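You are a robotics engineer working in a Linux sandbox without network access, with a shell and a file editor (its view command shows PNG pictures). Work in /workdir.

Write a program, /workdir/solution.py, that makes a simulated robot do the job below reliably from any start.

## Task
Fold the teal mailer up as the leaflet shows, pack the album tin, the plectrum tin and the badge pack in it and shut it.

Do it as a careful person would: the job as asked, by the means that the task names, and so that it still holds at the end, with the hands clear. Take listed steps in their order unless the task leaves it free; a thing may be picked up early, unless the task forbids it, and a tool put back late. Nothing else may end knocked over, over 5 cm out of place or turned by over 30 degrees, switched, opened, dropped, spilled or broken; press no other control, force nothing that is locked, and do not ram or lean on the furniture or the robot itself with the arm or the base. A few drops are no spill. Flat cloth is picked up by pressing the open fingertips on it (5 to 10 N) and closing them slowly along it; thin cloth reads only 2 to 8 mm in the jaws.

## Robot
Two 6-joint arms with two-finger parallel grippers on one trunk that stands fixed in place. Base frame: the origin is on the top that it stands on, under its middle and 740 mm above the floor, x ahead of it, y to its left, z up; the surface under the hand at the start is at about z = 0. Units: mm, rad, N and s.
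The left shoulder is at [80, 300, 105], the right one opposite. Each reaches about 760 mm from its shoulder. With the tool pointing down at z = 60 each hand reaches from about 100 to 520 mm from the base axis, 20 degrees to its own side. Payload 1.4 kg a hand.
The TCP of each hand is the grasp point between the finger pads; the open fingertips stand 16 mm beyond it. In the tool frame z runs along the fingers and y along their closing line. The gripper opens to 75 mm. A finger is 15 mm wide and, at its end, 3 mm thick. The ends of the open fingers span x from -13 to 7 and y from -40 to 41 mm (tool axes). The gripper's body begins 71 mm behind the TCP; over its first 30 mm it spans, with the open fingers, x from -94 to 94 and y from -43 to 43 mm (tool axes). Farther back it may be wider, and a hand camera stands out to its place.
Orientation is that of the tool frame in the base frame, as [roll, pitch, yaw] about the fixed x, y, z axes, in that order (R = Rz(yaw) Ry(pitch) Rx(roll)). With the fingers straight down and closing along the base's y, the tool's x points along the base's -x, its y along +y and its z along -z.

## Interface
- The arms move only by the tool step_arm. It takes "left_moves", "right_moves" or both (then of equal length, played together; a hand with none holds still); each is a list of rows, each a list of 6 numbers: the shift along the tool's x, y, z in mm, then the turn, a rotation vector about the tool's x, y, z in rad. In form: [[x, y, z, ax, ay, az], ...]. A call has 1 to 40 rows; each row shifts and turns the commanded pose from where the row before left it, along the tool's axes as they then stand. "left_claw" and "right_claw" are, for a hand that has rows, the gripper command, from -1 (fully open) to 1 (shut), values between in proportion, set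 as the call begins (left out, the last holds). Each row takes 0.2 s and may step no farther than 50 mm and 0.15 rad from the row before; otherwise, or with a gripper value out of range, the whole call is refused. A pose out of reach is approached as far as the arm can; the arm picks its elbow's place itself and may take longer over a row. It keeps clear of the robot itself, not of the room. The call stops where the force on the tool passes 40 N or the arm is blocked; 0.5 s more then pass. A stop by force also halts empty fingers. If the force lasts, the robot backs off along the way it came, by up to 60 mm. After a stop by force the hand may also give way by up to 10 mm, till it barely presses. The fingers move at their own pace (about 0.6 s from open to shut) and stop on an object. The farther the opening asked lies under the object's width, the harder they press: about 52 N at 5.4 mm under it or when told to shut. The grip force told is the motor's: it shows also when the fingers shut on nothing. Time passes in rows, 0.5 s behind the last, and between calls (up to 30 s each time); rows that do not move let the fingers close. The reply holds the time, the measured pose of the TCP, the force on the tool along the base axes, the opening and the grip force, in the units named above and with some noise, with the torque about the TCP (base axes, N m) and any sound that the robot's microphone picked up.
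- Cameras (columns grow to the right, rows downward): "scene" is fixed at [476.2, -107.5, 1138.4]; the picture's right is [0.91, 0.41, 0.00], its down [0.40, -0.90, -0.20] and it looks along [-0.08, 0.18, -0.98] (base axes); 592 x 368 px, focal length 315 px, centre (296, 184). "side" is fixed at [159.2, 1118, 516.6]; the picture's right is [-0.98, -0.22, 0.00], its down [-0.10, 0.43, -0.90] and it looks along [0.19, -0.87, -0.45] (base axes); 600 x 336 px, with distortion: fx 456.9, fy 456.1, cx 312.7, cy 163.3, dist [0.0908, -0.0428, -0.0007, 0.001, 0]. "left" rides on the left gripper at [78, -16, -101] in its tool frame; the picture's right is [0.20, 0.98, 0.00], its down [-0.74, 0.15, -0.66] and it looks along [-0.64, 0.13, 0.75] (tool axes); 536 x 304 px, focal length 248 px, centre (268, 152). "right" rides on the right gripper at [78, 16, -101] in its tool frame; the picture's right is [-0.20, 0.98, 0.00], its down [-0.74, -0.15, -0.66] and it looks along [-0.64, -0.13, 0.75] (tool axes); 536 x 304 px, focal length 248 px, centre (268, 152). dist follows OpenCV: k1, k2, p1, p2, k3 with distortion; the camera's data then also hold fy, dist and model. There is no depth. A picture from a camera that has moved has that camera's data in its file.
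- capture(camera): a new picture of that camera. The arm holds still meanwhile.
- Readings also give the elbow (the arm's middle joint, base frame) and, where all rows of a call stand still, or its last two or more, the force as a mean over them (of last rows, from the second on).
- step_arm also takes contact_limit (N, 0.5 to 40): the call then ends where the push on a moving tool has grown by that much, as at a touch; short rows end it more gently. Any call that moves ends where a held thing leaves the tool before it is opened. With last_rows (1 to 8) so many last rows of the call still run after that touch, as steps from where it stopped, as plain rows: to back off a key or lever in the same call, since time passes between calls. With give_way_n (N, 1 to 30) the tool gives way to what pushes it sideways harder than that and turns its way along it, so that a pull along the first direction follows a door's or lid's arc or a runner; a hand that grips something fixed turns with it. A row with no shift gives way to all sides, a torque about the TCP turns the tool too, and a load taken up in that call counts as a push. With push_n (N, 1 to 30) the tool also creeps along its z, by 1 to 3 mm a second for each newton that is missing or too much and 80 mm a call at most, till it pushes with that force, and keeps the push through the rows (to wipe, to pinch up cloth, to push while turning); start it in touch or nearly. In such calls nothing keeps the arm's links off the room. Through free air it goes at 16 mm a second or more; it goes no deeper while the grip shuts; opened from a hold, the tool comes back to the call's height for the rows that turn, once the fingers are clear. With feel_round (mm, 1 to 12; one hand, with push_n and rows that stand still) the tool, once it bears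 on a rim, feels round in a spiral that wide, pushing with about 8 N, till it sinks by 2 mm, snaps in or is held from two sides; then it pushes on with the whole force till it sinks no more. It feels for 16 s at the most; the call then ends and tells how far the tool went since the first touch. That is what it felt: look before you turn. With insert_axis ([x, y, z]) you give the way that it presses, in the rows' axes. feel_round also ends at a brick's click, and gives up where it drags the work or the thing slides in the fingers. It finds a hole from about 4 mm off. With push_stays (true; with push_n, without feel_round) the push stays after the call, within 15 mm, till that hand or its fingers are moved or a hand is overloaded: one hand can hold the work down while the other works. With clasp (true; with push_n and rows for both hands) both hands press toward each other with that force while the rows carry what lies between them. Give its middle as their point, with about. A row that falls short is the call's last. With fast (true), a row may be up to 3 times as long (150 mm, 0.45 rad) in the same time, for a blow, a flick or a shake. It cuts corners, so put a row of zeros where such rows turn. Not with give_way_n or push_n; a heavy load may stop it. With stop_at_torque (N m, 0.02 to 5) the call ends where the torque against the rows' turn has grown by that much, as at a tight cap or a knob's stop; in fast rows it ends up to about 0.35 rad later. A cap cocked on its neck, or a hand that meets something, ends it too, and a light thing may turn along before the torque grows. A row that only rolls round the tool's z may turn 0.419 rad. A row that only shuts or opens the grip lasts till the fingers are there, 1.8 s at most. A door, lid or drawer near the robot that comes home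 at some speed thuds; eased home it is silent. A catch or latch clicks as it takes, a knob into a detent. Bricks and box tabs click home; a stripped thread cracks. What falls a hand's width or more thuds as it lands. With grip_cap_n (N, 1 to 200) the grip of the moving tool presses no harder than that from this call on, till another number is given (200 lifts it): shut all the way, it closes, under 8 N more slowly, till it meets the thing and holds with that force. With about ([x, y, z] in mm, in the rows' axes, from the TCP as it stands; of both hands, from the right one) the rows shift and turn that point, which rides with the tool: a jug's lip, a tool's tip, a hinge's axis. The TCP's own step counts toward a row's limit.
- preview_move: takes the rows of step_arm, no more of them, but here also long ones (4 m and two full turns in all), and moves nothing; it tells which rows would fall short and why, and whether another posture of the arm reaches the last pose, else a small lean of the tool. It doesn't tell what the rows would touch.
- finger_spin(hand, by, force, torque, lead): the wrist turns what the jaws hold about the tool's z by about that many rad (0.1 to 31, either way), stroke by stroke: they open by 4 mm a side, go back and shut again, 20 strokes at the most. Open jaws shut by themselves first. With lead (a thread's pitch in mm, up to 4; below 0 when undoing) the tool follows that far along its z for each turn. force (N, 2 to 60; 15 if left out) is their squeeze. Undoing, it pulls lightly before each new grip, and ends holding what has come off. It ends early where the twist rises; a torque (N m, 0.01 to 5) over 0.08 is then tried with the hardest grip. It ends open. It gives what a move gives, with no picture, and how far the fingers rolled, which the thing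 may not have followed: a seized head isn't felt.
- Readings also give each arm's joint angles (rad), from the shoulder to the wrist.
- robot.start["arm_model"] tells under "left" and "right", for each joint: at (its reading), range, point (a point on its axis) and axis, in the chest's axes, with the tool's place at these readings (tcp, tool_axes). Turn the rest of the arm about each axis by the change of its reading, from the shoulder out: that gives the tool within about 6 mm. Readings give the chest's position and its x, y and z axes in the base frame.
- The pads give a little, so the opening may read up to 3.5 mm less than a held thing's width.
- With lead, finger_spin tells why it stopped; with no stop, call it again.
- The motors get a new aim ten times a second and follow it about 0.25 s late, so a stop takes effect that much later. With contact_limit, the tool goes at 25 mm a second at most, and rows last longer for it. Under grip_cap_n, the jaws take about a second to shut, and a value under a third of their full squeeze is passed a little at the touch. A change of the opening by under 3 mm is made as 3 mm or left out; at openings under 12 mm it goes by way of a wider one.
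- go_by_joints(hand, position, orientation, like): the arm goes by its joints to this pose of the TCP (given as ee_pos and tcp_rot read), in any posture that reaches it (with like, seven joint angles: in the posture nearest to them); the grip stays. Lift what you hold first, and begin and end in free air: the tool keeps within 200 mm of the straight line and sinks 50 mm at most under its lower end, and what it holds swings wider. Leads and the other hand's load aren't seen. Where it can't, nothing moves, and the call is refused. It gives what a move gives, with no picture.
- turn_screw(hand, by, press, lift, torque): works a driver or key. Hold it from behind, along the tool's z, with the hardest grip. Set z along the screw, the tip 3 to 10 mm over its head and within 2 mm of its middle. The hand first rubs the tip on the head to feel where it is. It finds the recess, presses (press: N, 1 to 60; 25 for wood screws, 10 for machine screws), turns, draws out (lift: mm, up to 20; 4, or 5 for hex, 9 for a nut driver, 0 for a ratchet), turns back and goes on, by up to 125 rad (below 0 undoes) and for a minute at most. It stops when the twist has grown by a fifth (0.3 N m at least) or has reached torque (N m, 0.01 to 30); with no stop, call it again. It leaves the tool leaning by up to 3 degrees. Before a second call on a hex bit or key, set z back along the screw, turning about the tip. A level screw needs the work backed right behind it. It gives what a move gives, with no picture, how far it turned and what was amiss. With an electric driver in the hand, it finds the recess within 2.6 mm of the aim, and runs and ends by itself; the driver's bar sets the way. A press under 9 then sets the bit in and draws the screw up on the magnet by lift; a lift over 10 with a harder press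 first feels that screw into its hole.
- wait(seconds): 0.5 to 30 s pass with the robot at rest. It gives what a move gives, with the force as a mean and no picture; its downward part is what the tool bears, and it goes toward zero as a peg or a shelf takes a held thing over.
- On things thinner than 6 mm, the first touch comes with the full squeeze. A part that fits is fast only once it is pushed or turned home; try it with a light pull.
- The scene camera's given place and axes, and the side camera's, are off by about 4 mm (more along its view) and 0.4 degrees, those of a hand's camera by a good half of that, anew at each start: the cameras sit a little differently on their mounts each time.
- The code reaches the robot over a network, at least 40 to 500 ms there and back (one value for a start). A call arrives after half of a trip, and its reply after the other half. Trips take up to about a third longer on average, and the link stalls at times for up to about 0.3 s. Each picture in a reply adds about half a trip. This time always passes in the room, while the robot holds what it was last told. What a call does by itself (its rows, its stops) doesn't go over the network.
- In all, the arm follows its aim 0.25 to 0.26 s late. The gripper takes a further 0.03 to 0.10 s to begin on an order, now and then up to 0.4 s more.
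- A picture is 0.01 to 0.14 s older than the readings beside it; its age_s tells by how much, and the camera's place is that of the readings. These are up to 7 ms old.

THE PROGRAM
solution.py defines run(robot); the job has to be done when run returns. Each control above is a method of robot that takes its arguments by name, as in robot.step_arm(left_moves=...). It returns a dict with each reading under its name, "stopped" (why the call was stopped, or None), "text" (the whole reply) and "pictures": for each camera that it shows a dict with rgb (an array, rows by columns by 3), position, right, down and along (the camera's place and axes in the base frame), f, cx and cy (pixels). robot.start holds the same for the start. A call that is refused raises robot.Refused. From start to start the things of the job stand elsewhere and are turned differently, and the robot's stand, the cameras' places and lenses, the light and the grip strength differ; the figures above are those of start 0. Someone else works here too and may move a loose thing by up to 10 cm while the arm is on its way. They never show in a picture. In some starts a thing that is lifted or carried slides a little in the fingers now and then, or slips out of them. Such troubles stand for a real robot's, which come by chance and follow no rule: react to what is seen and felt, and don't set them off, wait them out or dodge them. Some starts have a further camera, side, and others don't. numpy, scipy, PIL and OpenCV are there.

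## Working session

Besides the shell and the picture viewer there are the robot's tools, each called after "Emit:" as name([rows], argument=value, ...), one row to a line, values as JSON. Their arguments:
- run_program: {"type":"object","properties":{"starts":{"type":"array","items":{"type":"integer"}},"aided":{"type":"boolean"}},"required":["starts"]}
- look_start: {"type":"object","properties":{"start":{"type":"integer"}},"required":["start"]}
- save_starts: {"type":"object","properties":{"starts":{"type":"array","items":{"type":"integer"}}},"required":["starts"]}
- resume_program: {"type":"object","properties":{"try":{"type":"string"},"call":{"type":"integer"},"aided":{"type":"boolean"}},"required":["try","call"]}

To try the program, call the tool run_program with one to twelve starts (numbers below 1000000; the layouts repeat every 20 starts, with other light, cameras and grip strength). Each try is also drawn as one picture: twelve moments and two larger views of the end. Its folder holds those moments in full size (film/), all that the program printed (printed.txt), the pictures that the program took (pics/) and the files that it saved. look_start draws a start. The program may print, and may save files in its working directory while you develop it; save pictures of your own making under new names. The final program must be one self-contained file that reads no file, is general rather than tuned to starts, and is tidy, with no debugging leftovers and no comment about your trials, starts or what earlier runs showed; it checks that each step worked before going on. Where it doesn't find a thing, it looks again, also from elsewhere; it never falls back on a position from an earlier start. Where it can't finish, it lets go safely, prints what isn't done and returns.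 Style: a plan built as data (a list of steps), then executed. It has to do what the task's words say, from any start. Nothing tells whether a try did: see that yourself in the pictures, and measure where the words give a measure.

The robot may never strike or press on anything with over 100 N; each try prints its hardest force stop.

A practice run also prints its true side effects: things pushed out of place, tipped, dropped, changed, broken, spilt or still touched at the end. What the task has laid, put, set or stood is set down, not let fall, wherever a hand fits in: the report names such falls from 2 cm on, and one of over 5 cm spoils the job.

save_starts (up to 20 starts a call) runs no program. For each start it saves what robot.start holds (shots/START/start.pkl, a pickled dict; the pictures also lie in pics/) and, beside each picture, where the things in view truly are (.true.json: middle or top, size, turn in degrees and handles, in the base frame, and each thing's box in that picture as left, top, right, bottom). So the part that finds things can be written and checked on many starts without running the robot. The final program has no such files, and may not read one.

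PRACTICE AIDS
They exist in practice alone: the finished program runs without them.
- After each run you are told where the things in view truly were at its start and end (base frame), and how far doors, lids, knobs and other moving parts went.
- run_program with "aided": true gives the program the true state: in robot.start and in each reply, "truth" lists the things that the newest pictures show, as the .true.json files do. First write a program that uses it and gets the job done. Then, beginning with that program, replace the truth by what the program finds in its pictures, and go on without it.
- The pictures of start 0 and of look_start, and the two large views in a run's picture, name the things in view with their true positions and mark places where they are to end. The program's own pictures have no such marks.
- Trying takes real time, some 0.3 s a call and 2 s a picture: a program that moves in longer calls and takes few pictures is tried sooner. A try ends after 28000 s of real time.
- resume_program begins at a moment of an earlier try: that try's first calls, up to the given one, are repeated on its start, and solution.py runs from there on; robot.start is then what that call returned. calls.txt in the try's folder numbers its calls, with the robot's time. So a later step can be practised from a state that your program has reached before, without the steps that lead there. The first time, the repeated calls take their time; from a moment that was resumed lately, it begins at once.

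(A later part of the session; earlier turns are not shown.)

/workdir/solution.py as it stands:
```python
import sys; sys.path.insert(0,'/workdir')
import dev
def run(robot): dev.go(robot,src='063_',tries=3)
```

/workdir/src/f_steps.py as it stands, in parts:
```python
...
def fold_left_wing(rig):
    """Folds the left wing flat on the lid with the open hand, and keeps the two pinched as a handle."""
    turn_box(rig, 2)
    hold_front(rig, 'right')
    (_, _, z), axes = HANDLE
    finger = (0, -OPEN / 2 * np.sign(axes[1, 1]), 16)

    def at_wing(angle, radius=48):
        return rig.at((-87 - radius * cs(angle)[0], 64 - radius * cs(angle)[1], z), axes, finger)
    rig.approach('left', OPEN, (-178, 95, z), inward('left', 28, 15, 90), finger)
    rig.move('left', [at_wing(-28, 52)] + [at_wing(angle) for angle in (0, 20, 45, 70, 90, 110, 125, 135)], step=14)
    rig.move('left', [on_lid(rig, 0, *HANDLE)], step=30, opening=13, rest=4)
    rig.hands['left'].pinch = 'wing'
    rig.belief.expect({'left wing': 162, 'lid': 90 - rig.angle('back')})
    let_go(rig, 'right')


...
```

```bash
cd /workdir; cat dev.py; cat L; cat V; cat tmp/ed.py tmp/st.py; cat build.py; ls runs | tail -30; nproc
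```

```text
"""dev harness: logs truth beside belief, saves state at step starts, resumes."""
import os
os.environ['OMP_NUM_THREADS']=os.environ['OPENBLAS_NUM_THREADS']='1'
import sys,glob,time,traceback,inspect as _insp
import core
from dbg import *
cv2.setNumThreads(1)
try:
    import threadpoolctl; threadpoolctl.threadpool_limits(1)
except Exception: pass
class Spy:
    def __init__(s,robot): s.r=robot; s.start=robot.start; s.n=0; s.true=None; s.T={}; s.t=robot.start['t']; s.f=open('log.txt','a',buffering=1); s.rig=None; s.Refused=robot.Refused; s.lastang={}; s.take(robot.start)
    def take(s,r):
        s.t=r.get('t',s.t)
        if 'truth' in r:
            s.true=true_mailer(r['truth'],s.true); s.T.update({t['name']:t for t in r['truth']})
    def log(s,*a): print(s.n,*a,file=s.f)
    def angs(s,changed=True):
        if s.true is None: return ''
        A={k:round(v) for k,v in s.true.angles.items()}; o=' '.join(f'{SHORT[k]}={v}' for k,v in A.items() if (abs(v-s.lastang.get(k,0))>=2 if changed else abs(v)>1))
        pose=(*s.true.place.round(),round(s.true.yaw))
        if not changed or np.abs(np.subtract(pose,s.lastang.get('pose',(0,0,0,0)))).max()>=2: o+=' @%d,%d,%d,%d'%pose; s.lastang['pose']=pose
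        s.lastang.update({k:v for k,v in A.items() if abs(v-s.lastang.get(k,0))>=2}); return o
    def where(s):
        return '>'.join(f.function for f in _insp.stack(0)[::-1] if f.filename.endswith('core.py') and f.function not in ('perform','play','move','go','both','move_both','journey','push','<lambda>','glance','picture'))
    def step_arm(s,**k):
        r=s.r.step_arm(**k); s.n+=1; s.take(r); rig=s.rig; o=''
        for h in HANDS:
            if h+'_moves' in k:
                H=rig.hands[h]; A=rig.belief.arm(h); p,R=A.pose(H.read_joints(r)); p1,R1=A.pose(H.q); M=rig.frame()[1]
                f=lambda v:','.join('%.0f'%x for x in v)
                o+=f" {h[0]}[{f(rig.local(p+R@TIP))}] e[{f((p+R@TIP-p1-R1@TIP)@M)}] F[{f(np.array(r[h+'_wrist_force'])@M)}]"+(f" w{r[h+'_gripper_width']:.1f}/{r[h+'_gripper_force']:.0f}" if h+'_claw' in k else '')
        g=cmd_gap(rig)
        if g<15: o+=' GAP%.0f'%g
        o+=near(rig,{h:len(k[h+'_moves']) for h in HANDS if h+'_moves' in k})
        ex=[l for l in r['text'].split('\n') if not l.startswith(('t:','left_','right_','chest','left joints','right joints'))]
        s.log(s.where().split('>',1)[-1][-34:],o,s.angs(),*ex); return r
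    def capture(s,**k):
        r=s.r.capture(**k); s.n+=1; s.take(r); return r
    def __getattr__(s,n):
        def f(**k): r=getattr(s.r,n)(**k); s.n+=1; s.take(r); s.log('   CALL',n,k.get('hand')); return r
        return f
_absorb=Belief.absorb; SPY=None
def absorb(self,views,watch):
    pre=(self.mean.copy(),self.cov.copy()); t0=time.process_time(); ok=_absorb(self,views,watch); s=SPY; m=self.mailer(); o=''
    if s.true is not None:
        o='d[%.0f,%.0f,%.1f]'%(*(m.place-s.true.place)[:2],wrap(m.yaw-s.true.yaw))
        o+=''.join(f" {SHORT[k]}:{m.angles[k]:.0f}/{s.true.angles[k]:.0f}"+('(%d,%d/%d%s)'%(*(self.tally@SWUNG[:,CREASES.index(k)]).ravel()[[0,2,3]],'' if self.sure_of(k) else '?') if k in (watch or {}) else '') for k in CREASES if k in (watch or {}) or abs(m.angles[k]-s.true.angles[k])>5)
    s.log('  LOOK' if ok else '  MISFIT',views[0].name,o,*['~'+SHORT[k] for k in self.misfits()])
    os.makedirs('looks',exist_ok=True)
    with open(f'looks/{s.n}.pkl','wb') as f: pickle.dump(dict(views=[{k:v for k,v in x.__dict__.items() if k not in ('excess','teal','covered')} for x in views],watch=watch,pre=pre,post=self.mean.copy(),true=s.true,arms=self.arms,ok=ok),f)
    return ok
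Belief.absorb=absorb
def go(robot,src=None,until=None,plan=None,tries=1):
    global SPY
    core.TRIES=tries
    spy=SPY=Spy(robot); first=0; plan=plan or core.PLAN; saves=[]
    if robot.start['t']>0:
        cands=[x for r in ([src] if isinstance(src,str) else src) for f in glob.glob(f'/workdir/runs/{r}*/states.pkl') for x in pickle.load(open(f,'rb'))]
        x=min(cands,key=lambda x:abs(x['t']-robot.start['t'])+np.abs(np.subtract(x['rig']['readings']['left_joint angles'],robot.start['left_joint angles'])).sum()*10)
        rig=Rig.__new__(Rig); rig.__dict__.update(x['rig']); rig.robot=spy; spy.n=x['n']; spy.true=x['true']; spy.T=x['T']; first=[x['what'].startswith(p[0]) and (p[0]==x['what'] or 'tuck' in p[0]) for p in plan].index(True); [H.__dict__.setdefault('clicks',0) for H in rig.hands.values()]
    else: rig=Rig(spy)
    spy.rig=rig; summary=[]
    core.print=lambda *a:(spy.log('!!',*a),summary.append('!%d %s'%(spy.n,' '.join(map(str,a)).split(': ',1)[-1])))
    try:
        for step in plan[first:]:
            spy.n+=0
            saves.append(copy.deepcopy(dict(what=step[0],n=spy.n,t=spy.t,true=spy.true,T=spy.T,rig={k:(v if k!='readings' else {a:b for a,b in v.items() if a!='pictures'}) for k,v in rig.__dict__.items() if k!='robot'})))
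            pickle.dump(saves,open('states.pkl','wb'))
            spy.log('##',step[0],'t=%.0f'%spy.t,spy.angs(False),*(['far',rig.far] if 'aside' in step[0] else []),time.strftime('%H:%M'))
            if step[0]==until: break
            if not perform(rig,*step): summary.append('FAILED '+step[0]); break
    except Exception:
        spy.log(traceback.format_exc()); summary.append(traceback.format_exc()[-420:])
    spy.log('## END t=%.0f cpu=%.0f'%(spy.t,time.process_time()),spy.angs(False))
    print('\n'.join(x[:110] if x[0]=='!' else x for x in summary[-4:])); print(spy.n,spy.angs(False))
def explain(rig,hand,q,opening=None):
    arm,own=rig.belief.arm(hand),rig.hands[hand].balls(opening); c,r=arm.balls(q,own); o,orr=rig.balls(OTHER[hand]); n=len(own)
    D={k:(Solids([s]).distance(c)-r).min() for k,s in [*zip(PANELS,rig.belief.mailer().slabs),*((k,i.slab()) for k,i in rig.items.items()),*zip(('pole','wall','behind','leaflet','leaflet2'),rig.fixtures)]}
    D.update(table=(c[:,2]-r).min(),other=(cdist(c,o)-r[:,None]-orr).min()-5,upper=(cdist(c[:n],c[n:n+4])-r[:n,None]-r[n:n+4]).min(),column=(apart(c[:n],arm.base+45*Z)-r[:n]-60).min())
    return {k:round(v) for k,v in sorted(D.items(),key=lambda x:x[1])[:2]}
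def cmd_gap(rig):
    B=[]
    for h in HANDS:
        H=rig.hands[h]; B.append(H.arm.balls(H.arm.solve(*H.command,H.q)[0],hand_balls(h,H.opening)))
    return (cdist(B[0][0],B[1][0])-B[0][1][:,None]-B[1][1]).min()
def part(i,n): return ('fin' if i<n-19 else 'palm' if i<n-7 else 'wrist' if i<n-3 else 'cam') if i<n else 'upper' if i<n+5 else 'fore' if i<n+10 else 'J%d'%(i-n-6)
def near(rig,moved):
    best={}; n=len(hand_balls('left',0))
    for j in range(1,max(moved.values())+1):
        B={h:rig.belief.arm(h).balls(rig.hands[h].trail[-j] if h in moved and len(rig.hands[h].trail)>=j else rig.hands[h].q,hand_balls(h,rig.hands[h].opening)) for h in HANDS}
        def note(k,D,f):
            i=np.unravel_index(D.argmin(),D.shape)
            if D[i]<best.get(k,(10,))[0]: best[k]=(D[i],f(*i))
        note('o',cdist(B['left'][0],B['right'][0])-B['left'][1][:,None]-B['right'][1],lambda a,b:'l%s-r%s'%(part(a,n),part(b,n)))
        for h in moved:
            c,r=B[h]; note(h+'s',cdist(c[:n],c[n:n+4])-r[:n,None]-r[n:n+4],lambda a,b:h[0]+part(a,n)+'-own')
            for name,f in zip(('pole','wall','behind','leaf','leaf'),rig.fixtures): note(h+name,Solids([f]).distance(c)-r,lambda a:h[0]+part(a,n)+'-'+name)
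            note(h+'tab',c[n-19:,2]-r[n-19:],lambda a:h[0]+part(a+n-19,n)+'-table')
    return ''.join(' NEAR:%s%.0f'%(w,d) for d,w in best.values())
_journey=Rig.journey
def journey(rig,hand,goal,opening=None):
    e=explain(rig,hand,goal,opening)
    if min(e.values())<8: SPY.log('   TIGHT',hand,e,rig.belief.arm(hand).pose(goal)[0].round())
    return _journey(rig,hand,goal,opening)
Rig.journey=journey

_stroke=core.stroke
def stroke(rig,clasp,turn,axes):
    SPY.log('   STROKE',[c[:2].tolist() for c,o in clasp],round(turn),[core.course(rig,c,turn)[[0,-1],:2].round().tolist() for c,o in clasp])
    return _stroke(rig,clasp,turn,axes)
core.stroke=stroke
#!/bin/bash
# L run[_startN] [from-call] [to-call] : compact log
f=$(ls -d /workdir/runs/$1 /workdir/runs/$1_* 2>/dev/null|head -1)/log.txt
awk -v a=${2:-0} -v b=${3:-99999} '($1+0>=a && $1+0<=b) || $1+0==0 && a==0' $f | grep -vE "${SKIP:-vantage  |go_home>travel}" | sed -E 's/[a-z_>]*>([a-z_]+>[a-z_]+) /\1 /; s/-0([],])/0\1/g' | cut -c1-${W:-230}
#!/usr/bin/env python
"""V run n [n..]: overlays of looks -> tmp/v.png"""
import sys,glob; sys.path.insert(0,'/workdir')
from dbg import *
def views(d):
    out=[]
    for x in d['views']:
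        v=View.__new__(View); v.__dict__.update(x); r,g,b=cv2.split(cv2.GaussianBlur(v.rgb.astype(np.float32),(0,0),.6)); v.excess=g-r-np.maximum(b-1.15*g,0)*1.5; v.teal=v.excess/(g+r+12); v.covered=None; out.append(v)
    return out
if __name__=='__main__':
    run=(glob.glob(f'/workdir/runs/{sys.argv[1]}')+glob.glob(f'/workdir/runs/{sys.argv[1]}_*'))[0]; ims=[]
    for n in sys.argv[2:]:
        d=pickle.load(open(f'{run}/looks/{n}.pkl','rb')); B=Belief(d['arms']); m=B.mailer(d['post'])
        for v in views(d):
            if v.name=='scene':
                c=v.project(m.place)[0].astype(int); im=overlay(v,m,3); x,y=np.clip(c[0]-90,0,v.size[0]-180)*3,np.clip(c[1]-70,0,v.size[1]-120)*3; ims.append(im[y:y+360,x:x+540])
            else: ims.append(cv2.resize(overlay(v,m,2),None,fx=.6,fy=.6,interpolation=cv2.INTER_AREA))
    save(grid(ims,2),'/workdir/tmp/v.png')
def sub(path, old, new, count=1):
    s=open('/workdir/src/'+path).read()
    assert s.count(old)>=1, (path, old[:60])
    assert count!=1 or s.count(old)==1, ('many', path, old[:60])
    open('/workdir/src/'+path,'w').write(s.replace(old,new))
def between(path, start, end, new):
    s=open('/workdir/src/'+path).read(); i=s.index(start); j=s.index(end,i) if end else len(s)
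    open('/workdir/src/'+path,'w').write(s[:i]+new+s[j:])
import sys,glob; sys.path.insert(0,'/workdir')
from dbg import *
def state(run,what):
    x=[x for x in pickle.load(open((glob.glob(f'/workdir/runs/{run}/states.pkl')+glob.glob(f'/workdir/runs/{run}_*/states.pkl'))[0],'rb')) if x['what'].startswith(what)][-1]
    rig=Rig.__new__(Rig); rig.__dict__.update(x['rig']); return rig,x['true']
import glob
open('/workdir/core.py','w').write(''.join(open(f).read() for f in sorted(glob.glob('/workdir/src/*.py'))))
057_start33
057_start34
058_start20
059_start28
060_start23
060_start24
060_start25
060_start26
060_start27
060_start29
060_start30
060_start31
060_start32
060_start35
060_start36
060_start37
061_start0
062_start0
063_start38
063_start39
063_start40
063_start41
063_start42
063_start43
063_start46
063_start48
063_start49
063_start51
063_start53
063_start54
2
```

```bash
cd /workdir; sed -i "s/step=30, opening=13, rest=4/step=30, opening=0, rest=4/; s/'left wing': 162/'left wing': 172/" src/f_steps.py; grep -n "left wing'" src/f_steps.py; ./L 063_start40 48 60; echo; ./L 063_start42 85 115; echo; ./L 063_start46 90 100
```

```text
669:    rig.belief.expect({'left wing': 172, 'lid': 90 - rig.angle('back')})
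760:            rig.belief.expect({'left wing': 100})
48 ## slide the mailer into place t=86  @213,84,0,-88 11:22
48    STROKE [[-148.0, 59.0], [148.0, -59.0]] 0 [[[261.0, 235.0], [342.0, 93.0]], [[157.0, -66.0], [238.0, -208.0]]]
49 stroke>travel  l[-162,79,34] e[3,3,-1] F[0,3,1] w0.0/36 
50 stroke>travel  r[165,-77,34] e[0,-1,-1] F[3,0,-2] w0.0/37 
52   LOOK left d[-5,2,0.7]
53 stroke  l[-161,78,0] e[3,1,4] F[-1,-2,11] r[166,-76,1] e[0,-1,5] F[-1,-1,10] 
54 stroke  l[-143,66,1] e[8,1,1] F[-3,4,5] r[162,-74,1] e[8,-12,0] F[7,-5,4]  @211,78,0,-89
55 stroke  l[-111,72,3] e[-105,-66,4] F[1,0,0] r[253,8,2] e[-46,-4,1] F[2,-1,0]  @250,15,0,-76 stopped in row 12 (left hand): the force on the tool passed its limit at 40 N (the readings are from after the stop); the commanded pos
55 !! Trying to slide the mailer into place: stopped in row 12 (left hand): the force on the tool passed its limit at 40 N (the readings are from after the stop); the commanded pose is now the measured one.
56 back_out  l[-147,81,10] e[16,4,-7] F[1,-1,-3]  @260,7,0,-79
57 back_out  r[168,-70,16] e[1,5,-1] F[1,1,-1]  @257,70,0,-94
57    STROKE [[-148.0, 59.0], [148.0, -59.0]] 0 [[[260.0, 236.0], [342.0, 93.0]], [[156.0, -65.0], [238.0, -208.0]]]
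58 stroke>travel  l[-152,80,28] e[13,4,-7] F[1,-1,-2] w0.0/0 
59    CALL go_by_joints left
60 stroke>travel  r[167,-71,34] e[2,5,-1] F[0,1,-2] w0.0/37 

86   LOOK right d[2,3,0.6]
86    STROKE [[-148.0, 59.0], [148.0, -59.0]] 57 [[[273.0, 87.0], [194.0, -48.0]], [[334.0, -226.0], [490.0, -166.0]]]
87 stroke>travel  l[-164,76,36] e[1,0,1] F[3,0,1] w0.0/41 
88 stroke>travel  r[167,-76,34] e[2,0,-1] F[-1,2,0] w0.0/43 
90   LOOK left d[1,3,0.5]
91 stroke  l[-166,75,0] e[-1,0,4] F[-1,0,2] r[167,-78,2] e[2,-2,6] F[0,0,0]  stopped in row 5 (left hand): the force on the tool passed its limit at 40 N (the readings are from after the stop); the commanded pose is now the measur
91 !! Trying to slide the mailer into place: stopped in row 5 (left hand): the force on the tool passed its limit at 40 N (the readings are from after the stop); the commanded pose is now the measured one.
92 back_out  l[-167,75,16] e[-2,0,-1] F[0,-1,-2] 
93 back_out  r[167,-77,16] e[1,-1,-1] F[0,0,-3] 
93    STROKE [[-148.0, 59.0], [148.0, -59.0]] 57 [[[274.0, 88.0], [194.0, -48.0]], [[333.0, -226.0], [490.0, -166.0]]]
94 stroke>travel  l[-166,76,34] e[-1,0,-1] F[-1,-2,-3] w0.0/41 
95    CALL go_by_joints left
96 stroke>travel  r[167,-76,35] e[2,0,0] F[0,3,0] w0.0/43 
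97    CALL go_by_joints right
99   LOOK left d[2,3,0.5]
100 stroke  l[-165,75,0] e[-1,0,4] F[-1,-2,11] r[166,-77,2] e[1,-1,6] F[0,-1,10] 
101 stroke  l[-164,72,0] e[-11,9,0] F[-7,5,11] r[159,-73,2] e[7,-10,1] F[4,-5,6] 
102 stroke  l[-62,-77,4] e[20,6,4] F[-4,2,1] r[165,63,0] e[-23,-43,-1] F[-1,-9,5]  @319,-66,0,-19
103 stroke  l[-101,-87,47] e[-1,-1,-2] F[0,-1,-2] r[208,108,47] e[2,-2,-4] F[0,2,-2]  @313,-63,0,-20
106   LOOK right d[1,3,0.7]
106    STROKE [[-148.0, 59.0], [148.0, -59.0]] 19 [[[194.0, 44.0], [194.0, -48.0]], [[435.0, -165.0], [490.0, -166.0]]]
107 stroke>travel  l[-164,76,36] e[0,0,1] F[2,-2,1] w0.0/41 
108 stroke>travel  r[166,-76,33] e[1,0,-2] F[3,1,0] w0.0/43 
110   LOOK left d[1,3,0.6]
111 stroke  l[-166,77,0] e[-1,1,4] F[0,1,0] r[165,-77,3] e[-1,-1,7] F[0,0,0]  stopped in row 5 (left hand): the force on the tool passed its limit at 40 N (the readings are from after the stop); the commanded pose is now the measu
111 !! Trying to slide the mailer into place: stopped in row 5 (left hand): the force on the tool passed its limit at 40 N (the readings are from after the stop); the commanded pose is now the measured one.
112 back_out  l[-165,77,15] e[-1,1,-2] F[0,0,-2] 
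113 back_out  r[164,-74,15] e[-1,2,-2] F[0,-1,-2] 
113    STROKE [[-148.0, 59.0], [148.0, -59.0]] 19 [[[194.0, 45.0], [194.0, -48.0]], [[434.0, -165.0], [490.0, -166.0]]]
114 stroke>travel  l[-165,77,34] e[0,1,-1] F[0,0,-2] w0.0/40 
115    CALL go_by_joints left

90   LOOK right d[-4,0,-0.5]
90    STROKE [[81.0, 241.0], [-148.0, -59.0]] -12 [[[366.0, 162.0], [423.0, 134.0]], [[202.0, -178.0], [194.0, -166.0]]]
91 stroke>travel  l[101,257,34] e[1,2,-1] F[4,-4,1] w0.0/37 
92 stroke>travel  r[-165,-78,34] e[0,-2,-1] F[1,1,2] w0.0/42 
94   LOOK left d[-3,0,-0.5]
95 stroke  l[98,259,0] e[-2,3,4] F[-1,1,-1] r[-165,-78,1] e[1,-2,5] F[1,0,2]  stopped in row 5 (right hand): the force on the tool passed its limit at 40 N (the readings are from after the stop); the commanded pose is now the meas
95 !! Trying to slide the mailer into place: stopped in row 5 (right hand): the force on the tool passed its limit at 40 N (the readings are from after the stop); the commanded pose is now the measured one.
96 back_out  l[101,255,18] e[2,0,1] F[0,0,-3] 
97 back_out  r[-166,-76,16] e[-1,0,-1] F[-3,-1,-3] 
97    STROKE [[81.0, 241.0], [-148.0, -59.0]] -12 [[[367.0, 162.0], [423.0, 134.0]], [[202.0, -178.0], [194.0, -166.0]]]
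98 stroke>travel  l[102,255,36] e[2,-1,1] F[1,0,-3] w0.0/38 
99    CALL go_by_joints left
100 stroke>travel  r[-166,-76,34] e[-1,0,-1] F[2,0,-2] w0.0/42 
```

```bash
cd /workdir; diff tmp/src_060/b_arm.py src/b_arm.py; diff tmp/src_060/e_motion.py src/e_motion.py | head -220
```

```text
59,61c59,62
<     def solve(self, place, R, q, rounds=40):
<         """Joint angles for a pose, sought from q on, and by how many mm they miss it."""
<         low, high = self.range[:, 0] + .02, self.range[:, 1] - .02
---
>     def solve(self, place, R, q, rounds=40, point=np.zeros(3)):
>         """Joint angles that give the tool these axes and bring its point to place, sought from q on, and by how
>         many mm the hand misses that. At a joint's end the axes give way rather than the place."""
>         low, high = self.range[:, 0] + .05, self.range[:, 1] - .05
64,65c65,67
<             error = np.concatenate([place - p0, 200 * cv2.Rodrigues(R @ R0.T)[0][:, 0]])
<             if np.abs(error).max() < .1:
---
>             shift, turn = place - p0 - R0 @ point, cv2.Rodrigues(R @ R0.T)[0][:, 0]
>             miss = np.hypot(np.linalg.norm(shift), 200 * np.linalg.norm(turn))
>             if miss < .2:
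67c69
<             J = np.vstack([np.cross(axes, p0 - points).T, 200 * axes.T])
---
>             J, error = np.vstack([np.cross(axes, p0 + R0 @ point - points).T, 70 * axes.T]), np.r_[shift, 70 * turn]
68a71,75
>             if (held := (q <= low) & (step < 0) | (q >= high) & (step > 0)).any():
>                 J[:, held] = 0
>                 step = J.T @ np.linalg.solve(J @ J.T + 25 * np.eye(6), error)
>             if np.abs(step).max() < 1e-4:
>                 break
70c77
<         return q, np.linalg.norm(error)
---
>         return q, miss
72,73c79,80
<     def posture(self, place, R):
<         """Joint angles for a pose, in the usual posture."""
---
>     def posture(self, place, R, point=np.zeros(3)):
>         """The same in the usual posture."""
78c85
<             tries.append(self.solve(place, R, np.r_[-bearing, self.zero[1:5], roll], 25))
---
>             tries.append(self.solve(place, R, np.r_[-bearing, self.zero[1:5], roll], 25, point))
9a10
> NEAR_ENOUGH = 45               # by so much the hand's far end may miss an aim
51a53
>         self.adrift = False               # whether the robot's command may differ from the one reckoned here
76c78,83
<         return [float(number) for number in np.r_[shift, turn] * share]
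---
>         self.sent.append((q, load, self.command))
>         return (np.r_[shift, turn] * share).tolist()
> 
>     def rows(self, track, lead):
>         self.sent = []
>         return [self.row(q, load, lead) for q, load in track]
163,164c170
<             moves = {hand.name + '_moves': [hand.row(q, load, lead) for q, load in track[first:first + 40]]
<                      for hand, track in tracks.items()}
---
>             moves = {hand.name + '_moves': hand.rows(track[first:first + 40], lead) for hand, track in tracks.items()}
171a178
>             row, patience = re.search(r'row (\d+)', text), patience - 1
173c180,184
<                 hand.take_over(self.readings)
---
>                 hand.adrift = True
>                 if row and not stopped:
>                     hand.q, hand.load, hand.command = hand.sent[:int(row[1])][-1]
>                 else:
>                     hand.take_over(self.readings)
176d186
<             row, patience = re.search(r'row (\d+)', text), patience - 1
180a191,200
>     def settle(self, hand):
>         """In free air, tells the robot outright the pose that the rows were meant to add up to."""
>         own = self.hands[hand]
>         if own.adrift or np.abs(own.read_joints(self.readings) - own.q).max() > .04:
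>             with contextlib.suppress(self.robot.Refused):
>                 self.readings = self.robot.go_by_joints(
>                     hand=hand, position=own.command[0].tolist(), like=list(self.readings[hand + '_joint angles']),
>                     orientation=Rotation.from_matrix(own.command[1]).as_euler('xyz').tolist())
>                 own.adrift = False
> 
185,187c205,207
<             (p0, R0), load0, p1 = arm.pose(q), load, aim.place - aim.axes @ aim.point
<             q1, miss = arm.solve(p1, aim.axes, q)
<             if miss > 15:
---
>             (p0, R0), load0 = arm.pose(q), load
>             q1, miss = arm.solve(aim.place, aim.axes, q, point=aim.point)
>             if miss > NEAR_ENOUGH:
190c210
<             (a, A), (b, B) = arm.pose(q + load0), arm.pose(q1 + load)
---
>             (a, A), (b, B), (p1, R1) = arm.pose(q + load0), arm.pose(q1 + load), arm.pose(q1)
192c212
<             turn = rotvec(R0.T @ aim.axes)
---
>             turn = rotvec(R0.T @ R1)
208,209c228,229
<         arm, place = self.belief.arm(hand), aim.place - aim.axes @ aim.point
<         return min(arm.solve(place, aim.axes, self.hands[hand].q, 15), arm.posture(place, aim.axes),
---
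>         arm = self.belief.arm(hand)
>         return min(arm.solve(aim.place, aim.axes, self.hands[hand].q, 15, aim.point), arm.posture(aim.place, aim.axes, aim.point),
213c233,234
<         """Postures that lead to the goal through free air: two random trees are grown till they meet."""
---
>         """Postures that lead to the goal through free air: two random trees are grown till they meet,
>         and the way through them is drawn taut."""
220c241
<         def free(a, b):
---
>         def free(a, b, least=CLEARANCE):
222c243
<             return all(clearance(q) > min(CLEARANCE, *(room - 3 + .12 * span(q, end) for end, room in ends))
---
>             return all(clearance(q) > min(least, *(room - 3 + .12 * span(q, end) for end, room in ends))
241a263,266
>         for _, i, share in itertools.product(range(3), range(1, len(short) - 1), (.5, .25)):
>             q = short[i] + share * ((short[i - 1] + short[i + 1]) / 2 - short[i])
>             if free(short[i - 1], q, 1.5 * CLEARANCE) and free(q, short[i + 1], 1.5 * CLEARANCE):
>                 short[i] = q
263a289
>         self.settle(hand)
268c294
<         if miss > 15:
---
>         if miss > NEAR_ENOUGH:
305c331
<         """Goes to where the hand's camera will tell most about the wanted entries of the belief."""
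---
>         """Goes to where the hand's camera will tell most about the wanted entries of the belief, if it can."""
322,324c348,350
<         if not choices:
<             raise Trouble(f'the {hand} hand finds no place to look from')
<         self.journey(hand, max(choices, key=lambda choice: choice[0])[1])
---
>         if choices:
>             self.journey(hand, max(choices, key=lambda choice: choice[0])[1])
>         return bool(choices)
338c364
<     def inspect(self, hand, watch=None, slip=3):
---
>     def inspect(self, hand, watch=None, slip=3, also=None):
340,342c366,369
<         An angle that is not as expected has to be seen twice. Creases that don't fit the pictures are watched too."""
<         belief, needed = self.belief, set(watch or ())
<         watch, guesses = dict(watch or {}), {crease: [self.angle(crease)] for crease in CREASES}
---
>         An angle that is not as expected has to be seen twice. The creases in also, and those that don't fit
>         the pictures, are watched as well, but not insisted on."""
>         belief, needed, fitted = self.belief, set(watch or ()), False
>         watch, guesses = (watch or {}) | (also or {}), {crease: [self.angle(crease)] for crease in CREASES}
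346,356c373,382
<             if count:
<                 panels = [belief.mailer().slabs[list(PANELS).index(name)] for name in watch or ['floor']]
<                 target = np.mean([R @ panel.corners.mean(0) + t for panel, R, t in panels], 0)
<                 self.vantage(hand, target, [0, 1, 5] + [belief.index(crease) for crease in watch])
<             fitted = self.glance(hand, watch)
<             for crease in filter(belief.sure_of, list(watch) if fitted else ()):
<                 if np.abs(np.subtract(guesses[crease], self.angle(crease))).min() < 9:
<                     del watch[crease]
<                 guesses[crease].append(self.angle(crease))
<             for crease in belief.misfits() if count < 3 else ():
<                 watch.setdefault(crease, (max(self.angle(crease) - 90, -50), min(self.angle(crease) + 40, 120)))
---
>             panels = [belief.mailer().slabs[list(PANELS).index(name)] for name in watch or ['floor']]
>             target = np.mean([R @ panel.corners.mean(0) + t for panel, R, t in panels], 0)
>             if not count or self.vantage(hand, target, [0, 1, 5] + [belief.index(crease) for crease in watch]):
>                 fitted = self.glance(hand, watch)
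>                 for crease in filter(belief.sure_of, list(watch) if fitted else ()):
>                     if np.abs(np.subtract(guesses[crease], self.angle(crease))).min() < 9:
>                         del watch[crease]
>                     guesses[crease].append(self.angle(crease))
>                 for crease in belief.misfits() if count < 3 else ():
>                     watch.setdefault(crease, (max(self.angle(crease) - 90, -50), min(self.angle(crease) + 40, 120)))
359c385
<         raise Trouble('the cameras do not make out the ' + ' and the '.join(watch or ['mailer']))
---
>         raise Trouble('the cameras do not make out the ' + ' and the '.join(needed & set(watch) or ['mailer']))
```

```bash
cd /workdir; grep -h "force on the tool passed" runs/060_*/log.txt | cut -c1-200; echo; grep -h "force on the tool passed" runs/063_*/log.txt | cut -c1-200; echo; ls runs/063_start42; sed -n 88,92p runs/063_start42/calls.txt | cut -c1-900; diff tmp/src_060/f_steps.py src/f_steps.py | head -150
```

```text
141 stroke  l[-102,258,1] e[-2,2,5] F[-2,1,2] r[166,-80,6] e[0,-4,10] F[-0,-1,-1]  stopped in row 5 (left hand): the force on the tool passed its limit at 40 N (the readings are from after the stop); 
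141 !! Trying to slide the mailer into place: stopped in row 5 (left hand): the force on the tool passed its limit at 40 N (the readings are from after the stop); the commanded pose is now the measure
55 stroke  l[-111,72,3] e[-105,-66,4] F[1,0,0] r[253,8,2] e[-46,-4,1] F[2,-1,-0]  @250,15,0,-76 stopped in row 12 (left hand): the force on the tool passed its limit at 40 N (the readings are from aft
55 !! Trying to slide the mailer into place: stopped in row 12 (left hand): the force on the tool passed its limit at 40 N (the readings are from after the stop); the commanded pose is now the measure
91 stroke  l[-166,75,0] e[-1,-0,4] F[-1,0,2] r[167,-78,2] e[2,-2,6] F[-0,-0,0]  stopped in row 5 (left hand): the force on the tool passed its limit at 40 N (the readings are from after the stop); the
91 !! Trying to slide the mailer into place: stopped in row 5 (left hand): the force on the tool passed its limit at 40 N (the readings are from after the stop); the commanded pose is now the measured
111 stroke  l[-166,77,-0] e[-1,1,4] F[-0,1,0] r[165,-77,3] e[-1,-1,7] F[0,0,-0]  stopped in row 5 (left hand): the force on the tool passed its limit at 40 N (the readings are from after the stop); th
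111 !! Trying to slide the mailer into place: stopped in row 5 (left hand): the force on the tool passed its limit at 40 N (the readings are from after the stop); the commanded pose is now the measure
95 stroke  l[98,259,-0] e[-2,3,4] F[-1,1,-1] r[-165,-78,1] e[1,-2,5] F[1,0,2]  stopped in row 5 (right hand): the force on the tool passed its limit at 40 N (the readings are from after the stop); the
95 !! Trying to slide the mailer into place: stopped in row 5 (right hand): the force on the tool passed its limit at 40 N (the readings are from after the stop); the commanded pose is now the measure
104 stroke  l[101,259,2] e[-111,162,1] F[0,-1,1] r[-163,-52,1] e[15,-137,1] F[-2,2,1]  @361,-75,0,48 stopped in row 3 (right hand): the force on the tool passed its limit at 40 N (the readings are fro
104 !! Trying to slide the mailer into place: stopped in row 3 (right hand): the force on the tool passed its limit at 40 N (the readings are from after the stop); the commanded pose is now the measur
115 stroke  l[89,258,2] e[-119,157,1] F[1,-2,0] r[-158,-61,1] e[23,-135,1] F[-1,0,1]  @358,-77,0,48 stopped in row 3 (right hand): the force on the tool passed its limit at 40 N (the readings are from
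115 !! Trying to slide the mailer into place: stopped in row 3 (right hand): the force on the tool passed its limit at 40 N (the readings are from after the stop); the commanded pose is now the measur
91 stroke  l[-165,77,3] e[-1,0,7] F[0,1,1] r[167,-76,1] e[2,-1,5] F[-0,0,0]  stopped in row 4 (left hand): the force on the tool passed its limit at 40 N (the readings are from after the stop); the co
91 !! Trying to slide the mailer into place: stopped in row 4 (left hand): the force on the tool passed its limit at 40 N (the readings are from after the stop); the commanded pose is now the measured

calls.txt
film
film.png
log.txt
looks
pics
printed.txt
solution.py
states.pkl
88 166.0 s step_arm
89 166.3 s capture
90 166.7 s capture
91 168.7 s step_arm
92 170.3 s step_arm
92,93c92,93
<         q, miss = arm.posture(aim.place - aim.axes @ TIP, aim.axes)
<         above, miss_above = arm.solve(aim.place - aim.axes @ TIP + 70 * Z, aim.axes, q)
---
>         q, miss = arm.posture(aim.place, aim.axes, TIP)
>         above, miss_above = arm.solve(aim.place + 70 * Z, aim.axes, q, point=TIP)
261c261
<             found = [arm.posture(place - axes @ TIP, axes) for place in way[[0, len(way) // 2, -1]]]
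---
>             found = [arm.posture(place, axes, TIP) for place in way[[0, len(way) // 2, -1]]]
292c292,293
<     require(apart(rig.frame()[0], origin) < 8, 'the mailer was moved')
---
>     if apart(rig.frame()[0], origin) > 8:
>         return
315,316c316,318
<     """Brings the flat mailer to the workplace, its lid to the left."""
<     clasp, failed = None, []
---
>     """Brings the flat mailer to the workplace, its lid to the left. After a stroke that gained little
>     another clasp is preferred, and a rougher fit will do."""
>     clasp, failed, before = None, [], np.inf
320c322,323
<         if abs(turn) < 6 and way < 15:
---
>         stuck, before = way + 3 * abs(turn) > before - 12, way + 3 * abs(turn)
>         if abs(turn) < 6 + 2 * stuck and way < 16 + 8 * stuck:
322c325
<         failed = failed + [clasp] if way > 50 else []
---
>         failed = failed + [clasp] if way > 50 or stuck else []
407c410
<         rig.inspect('right', {'front': (0, 105), 'left front ear': (-45, 10), 'right front ear': (-45, 10)})
---
>         rig.inspect('right', {'front': (0, 105)}, also={f'{hand} front ear': (-55, 10) for hand in HANDS})
437c440
<         rig.inspect('left', {'back': (0, 108), 'lid': (-15, 100), 'left back ear': (-55, 10), 'right back ear': (-55, 10)})
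---
>         rig.inspect('left', {'back': (0, 108)}, also={'lid': (-15, 100)} | {f'{hand} back ear': (-55, 10) for hand in HANDS})
484c487
<     rig.inspect(OTHER[hand], {'front': (55, 100), 'back': (60, 105)})
---
>     rig.inspect(OTHER[hand], also={'front': (55, 100), 'back': (60, 105)})
487c490
< def turn_box(rig):
---
> def turn_box(rig, slack=1):
489c492
<     goal = vec(318, np.interp(rig.far, [600, 680], [-42, -18]), 0)
---
>     goal = vec(320, np.interp(rig.far, [600, 680], [-42, -20]), 0)
492c495
<         if abs(yaw + 90) < 5 and apart(rig.frame()[0], goal) < 12:
---
>         if abs(yaw + 90) < 3 + 2 * slack and apart(rig.frame()[0], goal) < 12 * slack:
532c535
<             rig.inspect(hand, {'back': (55, 105), crease: (-50, 110)})
---
>             rig.inspect(hand, {crease: (-50, 110)}, also={'back': (55, 105)})
617a621
>         turn_box(rig, 2)
653a658
>     turn_box(rig, 2)
683c688
<     rig.inspect('right', {'lid': (20, 65), 'tuck': (-5, 100), 'right wing': (-10, 115)})
---
>     rig.inspect('right', {'lid': (20, 65)}, also={'tuck': (-5, 100), 'right wing': (-10, 115)})
727c732
<             rig.inspect('right', {'lid': (20, 65), 'tuck': (20, 115)})
---
>             rig.inspect('right', {'lid': (20, 65)}, also={'tuck': (20, 115)})
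732c737
<         rig.move('right', [Aim(place + rig.frame()[1] @ (45, -14, 48), axes, TCP)], step=20)
---
>         rig.move('right', [Aim(place + rig.frame()[1] @ (32, -14, 52), axes @ ry(12), TCP)], step=20)
734c739
<         rig.inspect('right', {'lid': (35, 90), 'tuck': (20, 120)}, slip=10)
---
>         rig.inspect('right', {'lid': (35, 90)}, 10, also={'tuck': (20, 120)})
```

```bash
cd /workdir; grep "force on the tool passed" runs/05*/log.txt runs/06[0-2]*/log.txt | grep -v '!!' | cut -c1-220; for r in 055 056 057 060 063; do echo $r $(cat runs/${r}_*/log.txt | grep -c STROKE); done; ./L 063_start51 96 120
```

```text
055 14
056 0
057 45
060 90
063 68
97   LOOK right d[1,-4,-0.4]
97    STROKE [[81.0, 241.0], [-148.0, -59.0]] -51 [[[233.0, 127.0], [423.0, 134.0]], [[320.0, -240.0], [194.0, -166.0]]]
98 stroke>travel  l[100,255,36] e[0,-1,1] F[2,-3,1] w0.0/39 
99 stroke>travel  r[-165,-78,35] e[0,-2,0] F[-3,2,0] w0.0/41 
101   LOOK left d[2,-4,-0.5]
102 stroke  l[99,256,1] e[-1,0,5] F[0,2,14] r[-165,-78,1] e[1,-2,5] F[0,-1,7] 
103 stroke  l[96,255,1] e[11,11,0] F[7,3,8] r[-164,-75,0] e[-11,-12,0] F[-6,-6,9] 
104 stroke  l[101,259,2] e[-111,162,1] F[0,-1,1] r[-163,-52,1] e[15,-137,1] F[-2,2,1]  @361,-75,0,48 stopped in row 3 (right hand): the force on the tool passed its limit at 40 N (the readings are from after the stop); the command
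104 !! Trying to slide the mailer into place: stopped in row 3 (right hand): the force on the tool passed its limit at 40 N (the readings are from after the stop); the commanded pose is now the measured one.
105 back_out  l[98,252,17] e[-1,-4,0] F[0,0,-2]  @360,-80,0,48
106 back_out  r[-164,-70,17] e[2,5,0] F[0,0,-2] 
106    STROKE [[81.0, 241.0], [-148.0, -59.0]] -51 [[[234.0, 128.0], [423.0, 134.0]], [[320.0, -239.0], [194.0, -166.0]]]
107 stroke>travel  l[99,252,36] e[-2,-3,1] F[-1,0,-2] w0.0/38 
108    CALL go_by_joints left
109 stroke>travel  r[-164,-70,35] e[1,6,0] F[-1,0,-2] w0.0/0 
110    CALL go_by_joints right
112   LOOK left d[4,-5,0.3]
113 stroke  l[89,255,2] e[-1,1,6] F[-1,0,12] r[-161,-87,0] e[1,1,4] F[1,0,8] 
114 stroke  l[86,254,2] e[9,12,1] F[5,7,7] r[-159,-83,0] e[-9,-9,0] F[-6,-7,8] 
115 stroke  l[89,258,2] e[-119,157,1] F[1,-2,0] r[-158,-61,1] e[23,-135,1] F[-1,0,1]  @358,-77,0,48 stopped in row 3 (right hand): the force on the tool passed its limit at 40 N (the readings are from after the stop); the commande
115 !! Trying to slide the mailer into place: stopped in row 3 (right hand): the force on the tool passed its limit at 40 N (the readings are from after the stop); the commanded pose is now the measured one.
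116 back_out  l[90,248,17] e[0,-6,0] F[0,1,-4]  @358,-79,0,48
117 back_out  r[-160,-86,17] e[1,1,0] F[-2,3,-2] 
117    STROKE [[81.0, 241.0], [-148.0, -59.0]] -48 [[[238.0, 136.0], [423.0, 134.0]], [[310.0, -234.0], [194.0, -166.0]]]
118 stroke>travel  l[100,250,36] e[-1,-5,1] F[-1,1,-3] w0.0/39 
119    CALL go_by_joints left
120 stroke>travel  r[-165,-74,35] e[0,2,0] F[0,0,-2] w0.0/0 cat: 'runs/056_*/log.txt': No such file or directory
```

```bash
cd /workdir; for r in 060 063; do echo $r; grep -h -A1 -E "^[0-9]+   LOOK left" runs/${r}_*/log.txt | grep -E "^[0-9]+ (slide>)?stroke " | sed -E 's/.*l\[[^]]*\] e\[[^,]*,[^,]*,([^]]*)\] F\[[^,]*,[^,]*,([^]]*)\].*r\[[^]]*\] e\[[^,]*,[^,]*,([^]]*)\] F\[[^,]*,[^,]*,([^]]*)\].*/\1:\2 \3:\4/' | tr '\n' ' '; echo; done
```

```text
060
4:7 6:7 4:9 6:6 6:9 7:7 6:9 7:8 6:10 7:5 6:9 6:6 5:9 8:7 6:11 8:6 5:11 7:6 6:10 7:8 6:10 7:4 5:10 8:6 6:10 7:6 5:11 8:6 5:10 8:8 5:11 8:6 5:10 7:7 5:10 7:8 5:9 8:7 5:10 7:8 5:10 8:8 5:11 7:8 6:12 8:7 6:12 8:7 5:11 7:6 5:10 8:8 5:9 8:6 6:10 8:7 3:9 6:11 5:9 6:12 4:11 5:8 6:11 5:9 5:11 5:9 5:11 6:8 1:10 4:6 2:8 1:9 2:10 3:9 3:11 4:5 2:10 3:6 5:12 3:7 3:9 3:7 4:10 3:7 4:9 3:7 3:7 3:8 3:6 2:9 3:5 2:7 3:7 3:6 3:5 3:9 3:6 2:11 4:6 2:8 3:5 2:8 4:9 4:9 6:11 4:4 7:11 5:5 5:12 3:5 6:9 4:4 6:13 3:8 6:7 3:8 5:7 3:11 5:12 6:5 5:12 3:5 3:7 4:9 4:7 5:10 4:5 5:10 4:10 4:6 4:8 4:8 4:9 4:6 5:9 4:6 4:11 3:6 4:8 3:9 4:5 2:9 4:7 2:7 4:6 2:9 4:7 2:9 4:7 2:7 1:8 4:5 3:11 4:5 4:4 3:11 1:7 4:10 1:6 4:8 1:5 4:8 6:8 3:5 6:8 3:9 7:7 4:7 3:7 4:7 3:8 4:10 4:9 5:8 4:7 4:6 4:10 4:7 
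063
4:9 3:8 5:10 4:6 4:9 6:10 5:8 7:7 4:11 5:7 4:7 4:10 4:8 4:8 3:9 7:10 4:10 5:10 4:7 6:12 5:12 5:9 5:12 3:4 5:12 3:6 5:2 10:-1 5:11 4:4 5:10 3:3 4:11 5:10 4:10 5:7 6:12 5:8 4:7 5:9 5:12 7:6 6:10 -0:4 6:12 1:4 7:11 1:5 5:6 1:6 4:8 6:7 3:11 5:8 3:10 5:8 4:2 6:0 4:11 6:10 4:0 7:-0 4:11 5:6 3:11 5:6 4:10 4:9 5:11 5:7 5:12 6:6 3:6 6:12 3:10 5:9 2:7 4:7 4:-1 5:2 2:6 4:10 2:4 4:10 5:9 3:5 6:8 3:6 4:10 10:6 5:9 6:8 6:13 6:6 6:9 5:8 6:9 6:7 5:10 6:7 5:14 5:7 6:12 4:8 5:12 5:7 6:9 4:8 6:8 3:11 5:10 4:9 5:8 4:11 5:11 4:8 7:1 5:0 5:11 4:12 5:6 4:10 4:10 5:7 0:7 3:12 
```

```bash
cd /workdir; for s in 38 39 40 41 42 43 46 48 49 51 53 54; do echo "$s: gbj $(grep 'CALL go_by' runs/063_start$s/log.txt | awk '{print $1 substr($4,1,1)}' | head -14 | tr '\n' ' ') | stops $(grep 'force on the tool' runs/063_start$s/log.txt | grep -v '!!' | awk '{print $1}' | tr '\n' ' ') | slide $(grep '## slide' runs/063_start$s/log.txt | awk '{print $1}') $(grep '## line the cameras up there' runs/063_start$s/log.txt | awk '{print $1}')"; done; cmp runs/063_start42/solution.py runs/060_start23/solution.py; cat runs/060_start23/solution.py
```

```text
38: gbj 372r 469r 517r 532l  | stops  | slide 58 135
39: gbj 55r 145l 147r 482r 505r 529r 549r 556r 570r  | stops 141  | slide 70 167
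40: gbj 39r 59l 61r 456r 483r 506r 532r  | stops 55  | slide 48 107
41: gbj 436r 459r 482r 508r 529r  | stops  | slide 50 94
42: gbj 95l 97r 115l 117r 250r  | stops 91 111  | slide 53 137
43: gbj 427r 450r 470r  | stops  | slide 63 96
46: gbj 99l 101r 468r 494r 514r 534r  | stops 95  | slide 53 121
48: gbj 449r 466r 492r 515r 535r  | stops  | slide 83 105
49: gbj 398r 422r 445r 469r 492r  | stops  | slide 50 72
51: gbj 108l 110r 119l 121r 473l 554r 574r 600r 620r  | stops 104 115  | slide 53 152
53: gbj 95l 97r  | stops 91  | slide 53 128
54: gbj  | stops  | slide 54 
runs/063_start42/solution.py runs/060_start23/solution.py differ: byte 89, line 3
import sys; sys.path.insert(0,'/workdir')
import dev
def run(robot): dev.go(robot,src='057_',tries=2)
```

```bash
cd /workdir; ./L 063_start54 50 70; echo; SKIP="vantage  |go_home>travel|LOOK" ./L 063_start42 380 440
```

```text
50 put_in_row>travel  r[-173,548,40] e[-2,2,-3] F[4,-1,-2] 
51 put_in_row>set_down  r[-172,548,4] e[0,2,-1] F[-3,1,2] 
52 set_down>grip  r[-169,547,3] e[2,1,-2] F[-1,-1,1] w68.2/0 
53 put_in_row  r[-172,548,62] e[0,2,-2] F[-1,0,-2] 
54 ## slide the mailer into place t=109  @185,136,0,175 11:23
54    STROKE [[-50.0, -131.5], [-50.0, 313.0]] 0 [[[236.0, 266.0], [408.0, 123.0]], [[197.0, -177.0], [369.0, -319.0]]]
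55 stroke>travel  l[-50,-154,35] e[0,2,0] F[-1,0,1] w0.0/36 
56 stroke>travel  r[-49,337,35] e[1,0,0] F[-2,-1,0] w0.0/37 
58   LOOK left d[-10,3,-0.1]
59 stroke  l[-48,-154,-4] e[2,1,0] F[1,0,7] r[-49,336,-1] e[1,0,3] F[0,2,12] 
60 stroke  l[-47,-149,-4] e[3,-11,0] F[1,-7,6] r[-50,335,-1] e[0,16,0] F[-1,10,7] 
61 stroke  l[-191,-18,-2] e[42,-6,2] F[9,-7,9] r[-210,423,-2] e[23,-22,-1] F[7,-2,4]  @207,71,0,158
62 stroke  l[-231,-30,41] e[2,-1,-5] F[2,0,-2] r[-233,465,46] e[1,1,-3] F[0,0,-3] 
65   LOOK right d[-7,2,-1.0]
65    STROKE [[148.0, -59.0], [-81.0, 241.0]] 0 [[[87.0, 185.0], [249.0, 105.0]], [[181.0, -180.0], [343.0, -261.0]]]
65    TIGHT left {'upper': -6, 'column': 24} [ 78. 208.  51.]
66 !! Trying to slide the mailer into place: there is no room for the left hand.
66    STROKE [[148.0, -59.0], [-81.0, 241.0]] 0 [[[87.0, 185.0], [249.0, 105.0]], [[181.0, -180.0], [343.0, -261.0]]]
66    TIGHT left {'upper': -6, 'column': 24} [ 78. 208.  51.]
67 !! Trying to slide the mailer into place: there is no room for the left hand.
67    STROKE [[148.0, -59.0], [-81.0, 241.0]] 0 [[[87.0, 185.0], [249.0, 105.0]], [[181.0, -180.0], [343.0, -261.0]]]
67    TIGHT left {'upper': -6, 'column': 24} [ 78. 208.  51.]
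68 !! Trying to slide the mailer into place: there is no room for the left hand.
68 ## END t=132 cpu=16  @207,71,0,158

381 nudge_back>sweep_finger  r[127,101,133] e[-1,1,0] F[-1,-4,-1] B=92
382 nudge_back>sweep_finger  r[200,128,133] e[0,0,0] F[-2,-1,-1] B=83
383 approach>travel  r[274,-13,44] e[-1,-1,-1] F[1,3,0] w0.0/42 
386 roll_wall  r[271,-13,11] e[-1,-1,-1] F[2,0,1] 
387 roll_wall>swing  l[-56,-64,51] e[-2,-2,0] F[4,3,0] lO=6 @317,-24,12,-91
388 roll_wall  r[223,-13,22] e[-1,-1,-2] F[2,0,-2] rO=3
389 roll_wall>swing  l[-50,-64,44] e[-2,-2,-1] F[-5,-2,-1] lO=1 rO=11 rW=6 rI=6 @317,-24,0,-91
390 roll_wall  r[206,-11,68] e[0,1,-4] F[1,0,-3] rO=26 rW=9 rI=8
391 roll_wall  r[227,-11,39] e[0,1,-2] F[-2,-1,2] w74.9/0 rO=31 rW=6 rI=5
392 roll_wall  r[112,-12,101] e[1,0,-1] F[3,3,1] B=81 rO=90 rW=8 rI=7
393 roll_wall  r[81,-12,72] e[0,0,-1] F[3,-1,-1] rW=62 rI=33
394 roll_wall  r[100,-18,19] e[6,-5,-6] F[-3,0,3] rW=65 rI=91
395 latch  r[98,-17,24] e[3,-5,-8] F[0,1,-5] w8.4/58 rI=116 @317,-30,2,-91
396 latch>grip  r[97,-16,26] e[2,-4,-6] F[-1,-1,-4] w15.6/0 rW=60
397 latch>grip  r[98,-14,28] e[2,-2,-4] F[-1,1,0] w9.1/5 rI=119
398 latch  r[97,-19,23] e[2,-7,-4] F[2,0,13]  @316,-27,0,-92
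399 latch  r[99,-21,18] e[4,-9,-9] F[-1,1,20] 
400 latch  r[100,-23,17] e[5,-11,-10] F[-2,2,24] 
401 latch  r[97,-16,25] e[2,-4,-5] F[3,-1,0] 
402 latch  r[99,-16,26] e[4,-4,-6] F[-1,1,0] w8.4/36  @316,-29,1,-92
403 latch>grip  r[96,-13,31] e[1,-1,-1] F[-2,2,-1] w16.0/1 rW=56 rI=117
404 latch>grip  r[98,-13,31] e[3,-1,-1] F[0,2,0] w8.7/19 rW=59 rI=121
405 latch  r[97,-17,27] e[2,-5,0] F[1,-1,16] rI=119 @317,-27,0,-92
406 latch  r[101,-20,21] e[6,-8,-6] F[1,-1,21] rW=61
407 latch  r[100,-21,21] e[5,-9,-6] F[0,0,24] 
408 latch  r[97,-13,29] e[2,-1,-1] F[0,-1,1] 
409 latch  r[98,-14,30] e[3,-2,-2] F[1,-1,0] w8.4/40 
410 latch>grip  r[96,-13,31] e[1,-1,-1] F[-2,0,-1] w15.6/0 rW=57 rI=116 @316,-29,0,-92
411 latch>grip  r[98,-13,31] e[3,-1,-1] F[0,0,0] w8.7/9 rW=60 rI=120
412 latch  r[97,-17,24] e[2,-4,-3] F[0,1,13] 
413 latch  r[99,-20,13] e[4,-8,-14] F[-2,2,14] rW=62 rI=118
414 latch  r[99,-24,7] e[4,-12,-20] F[-2,4,13] 
415 latch  r[105,-18,19] e[10,-6,-11] F[2,-1,-7]  @316,-38,6,-92
416 latch  r[107,-20,18] e[1,-1,-4] F[0,-1,0] 
417 latch>grip  r[107,-19,18] e[2,-1,-4] F[-1,0,0] w38.0/0 rW=56 rI=113 @316,-36,3,-92
418 latch  r[96,-13,106] e[1,-1,1] F[0,1,-3] rBE=88 rO=52 rW=35 rI=72
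435 !! Trying to roll the right wall: the cameras do not make out the right top and the right inner.
436 let_go>grip  l[-51,-62,46] e[3,-1,1] F[0,0,0] w49.0/0 F=82 @318,-33,0,-92
437 let_go  l[-54,-64,104] e[0,-2,-1] F[0,-1,-2] 
438 back_out  r[65,-35,111] e[-1,-1,2] F[-1,1,1] 
439 approach>travel  l[-49,-72,104] e[-1,-2,-1] F[1,1,1] w49.0/0 
```

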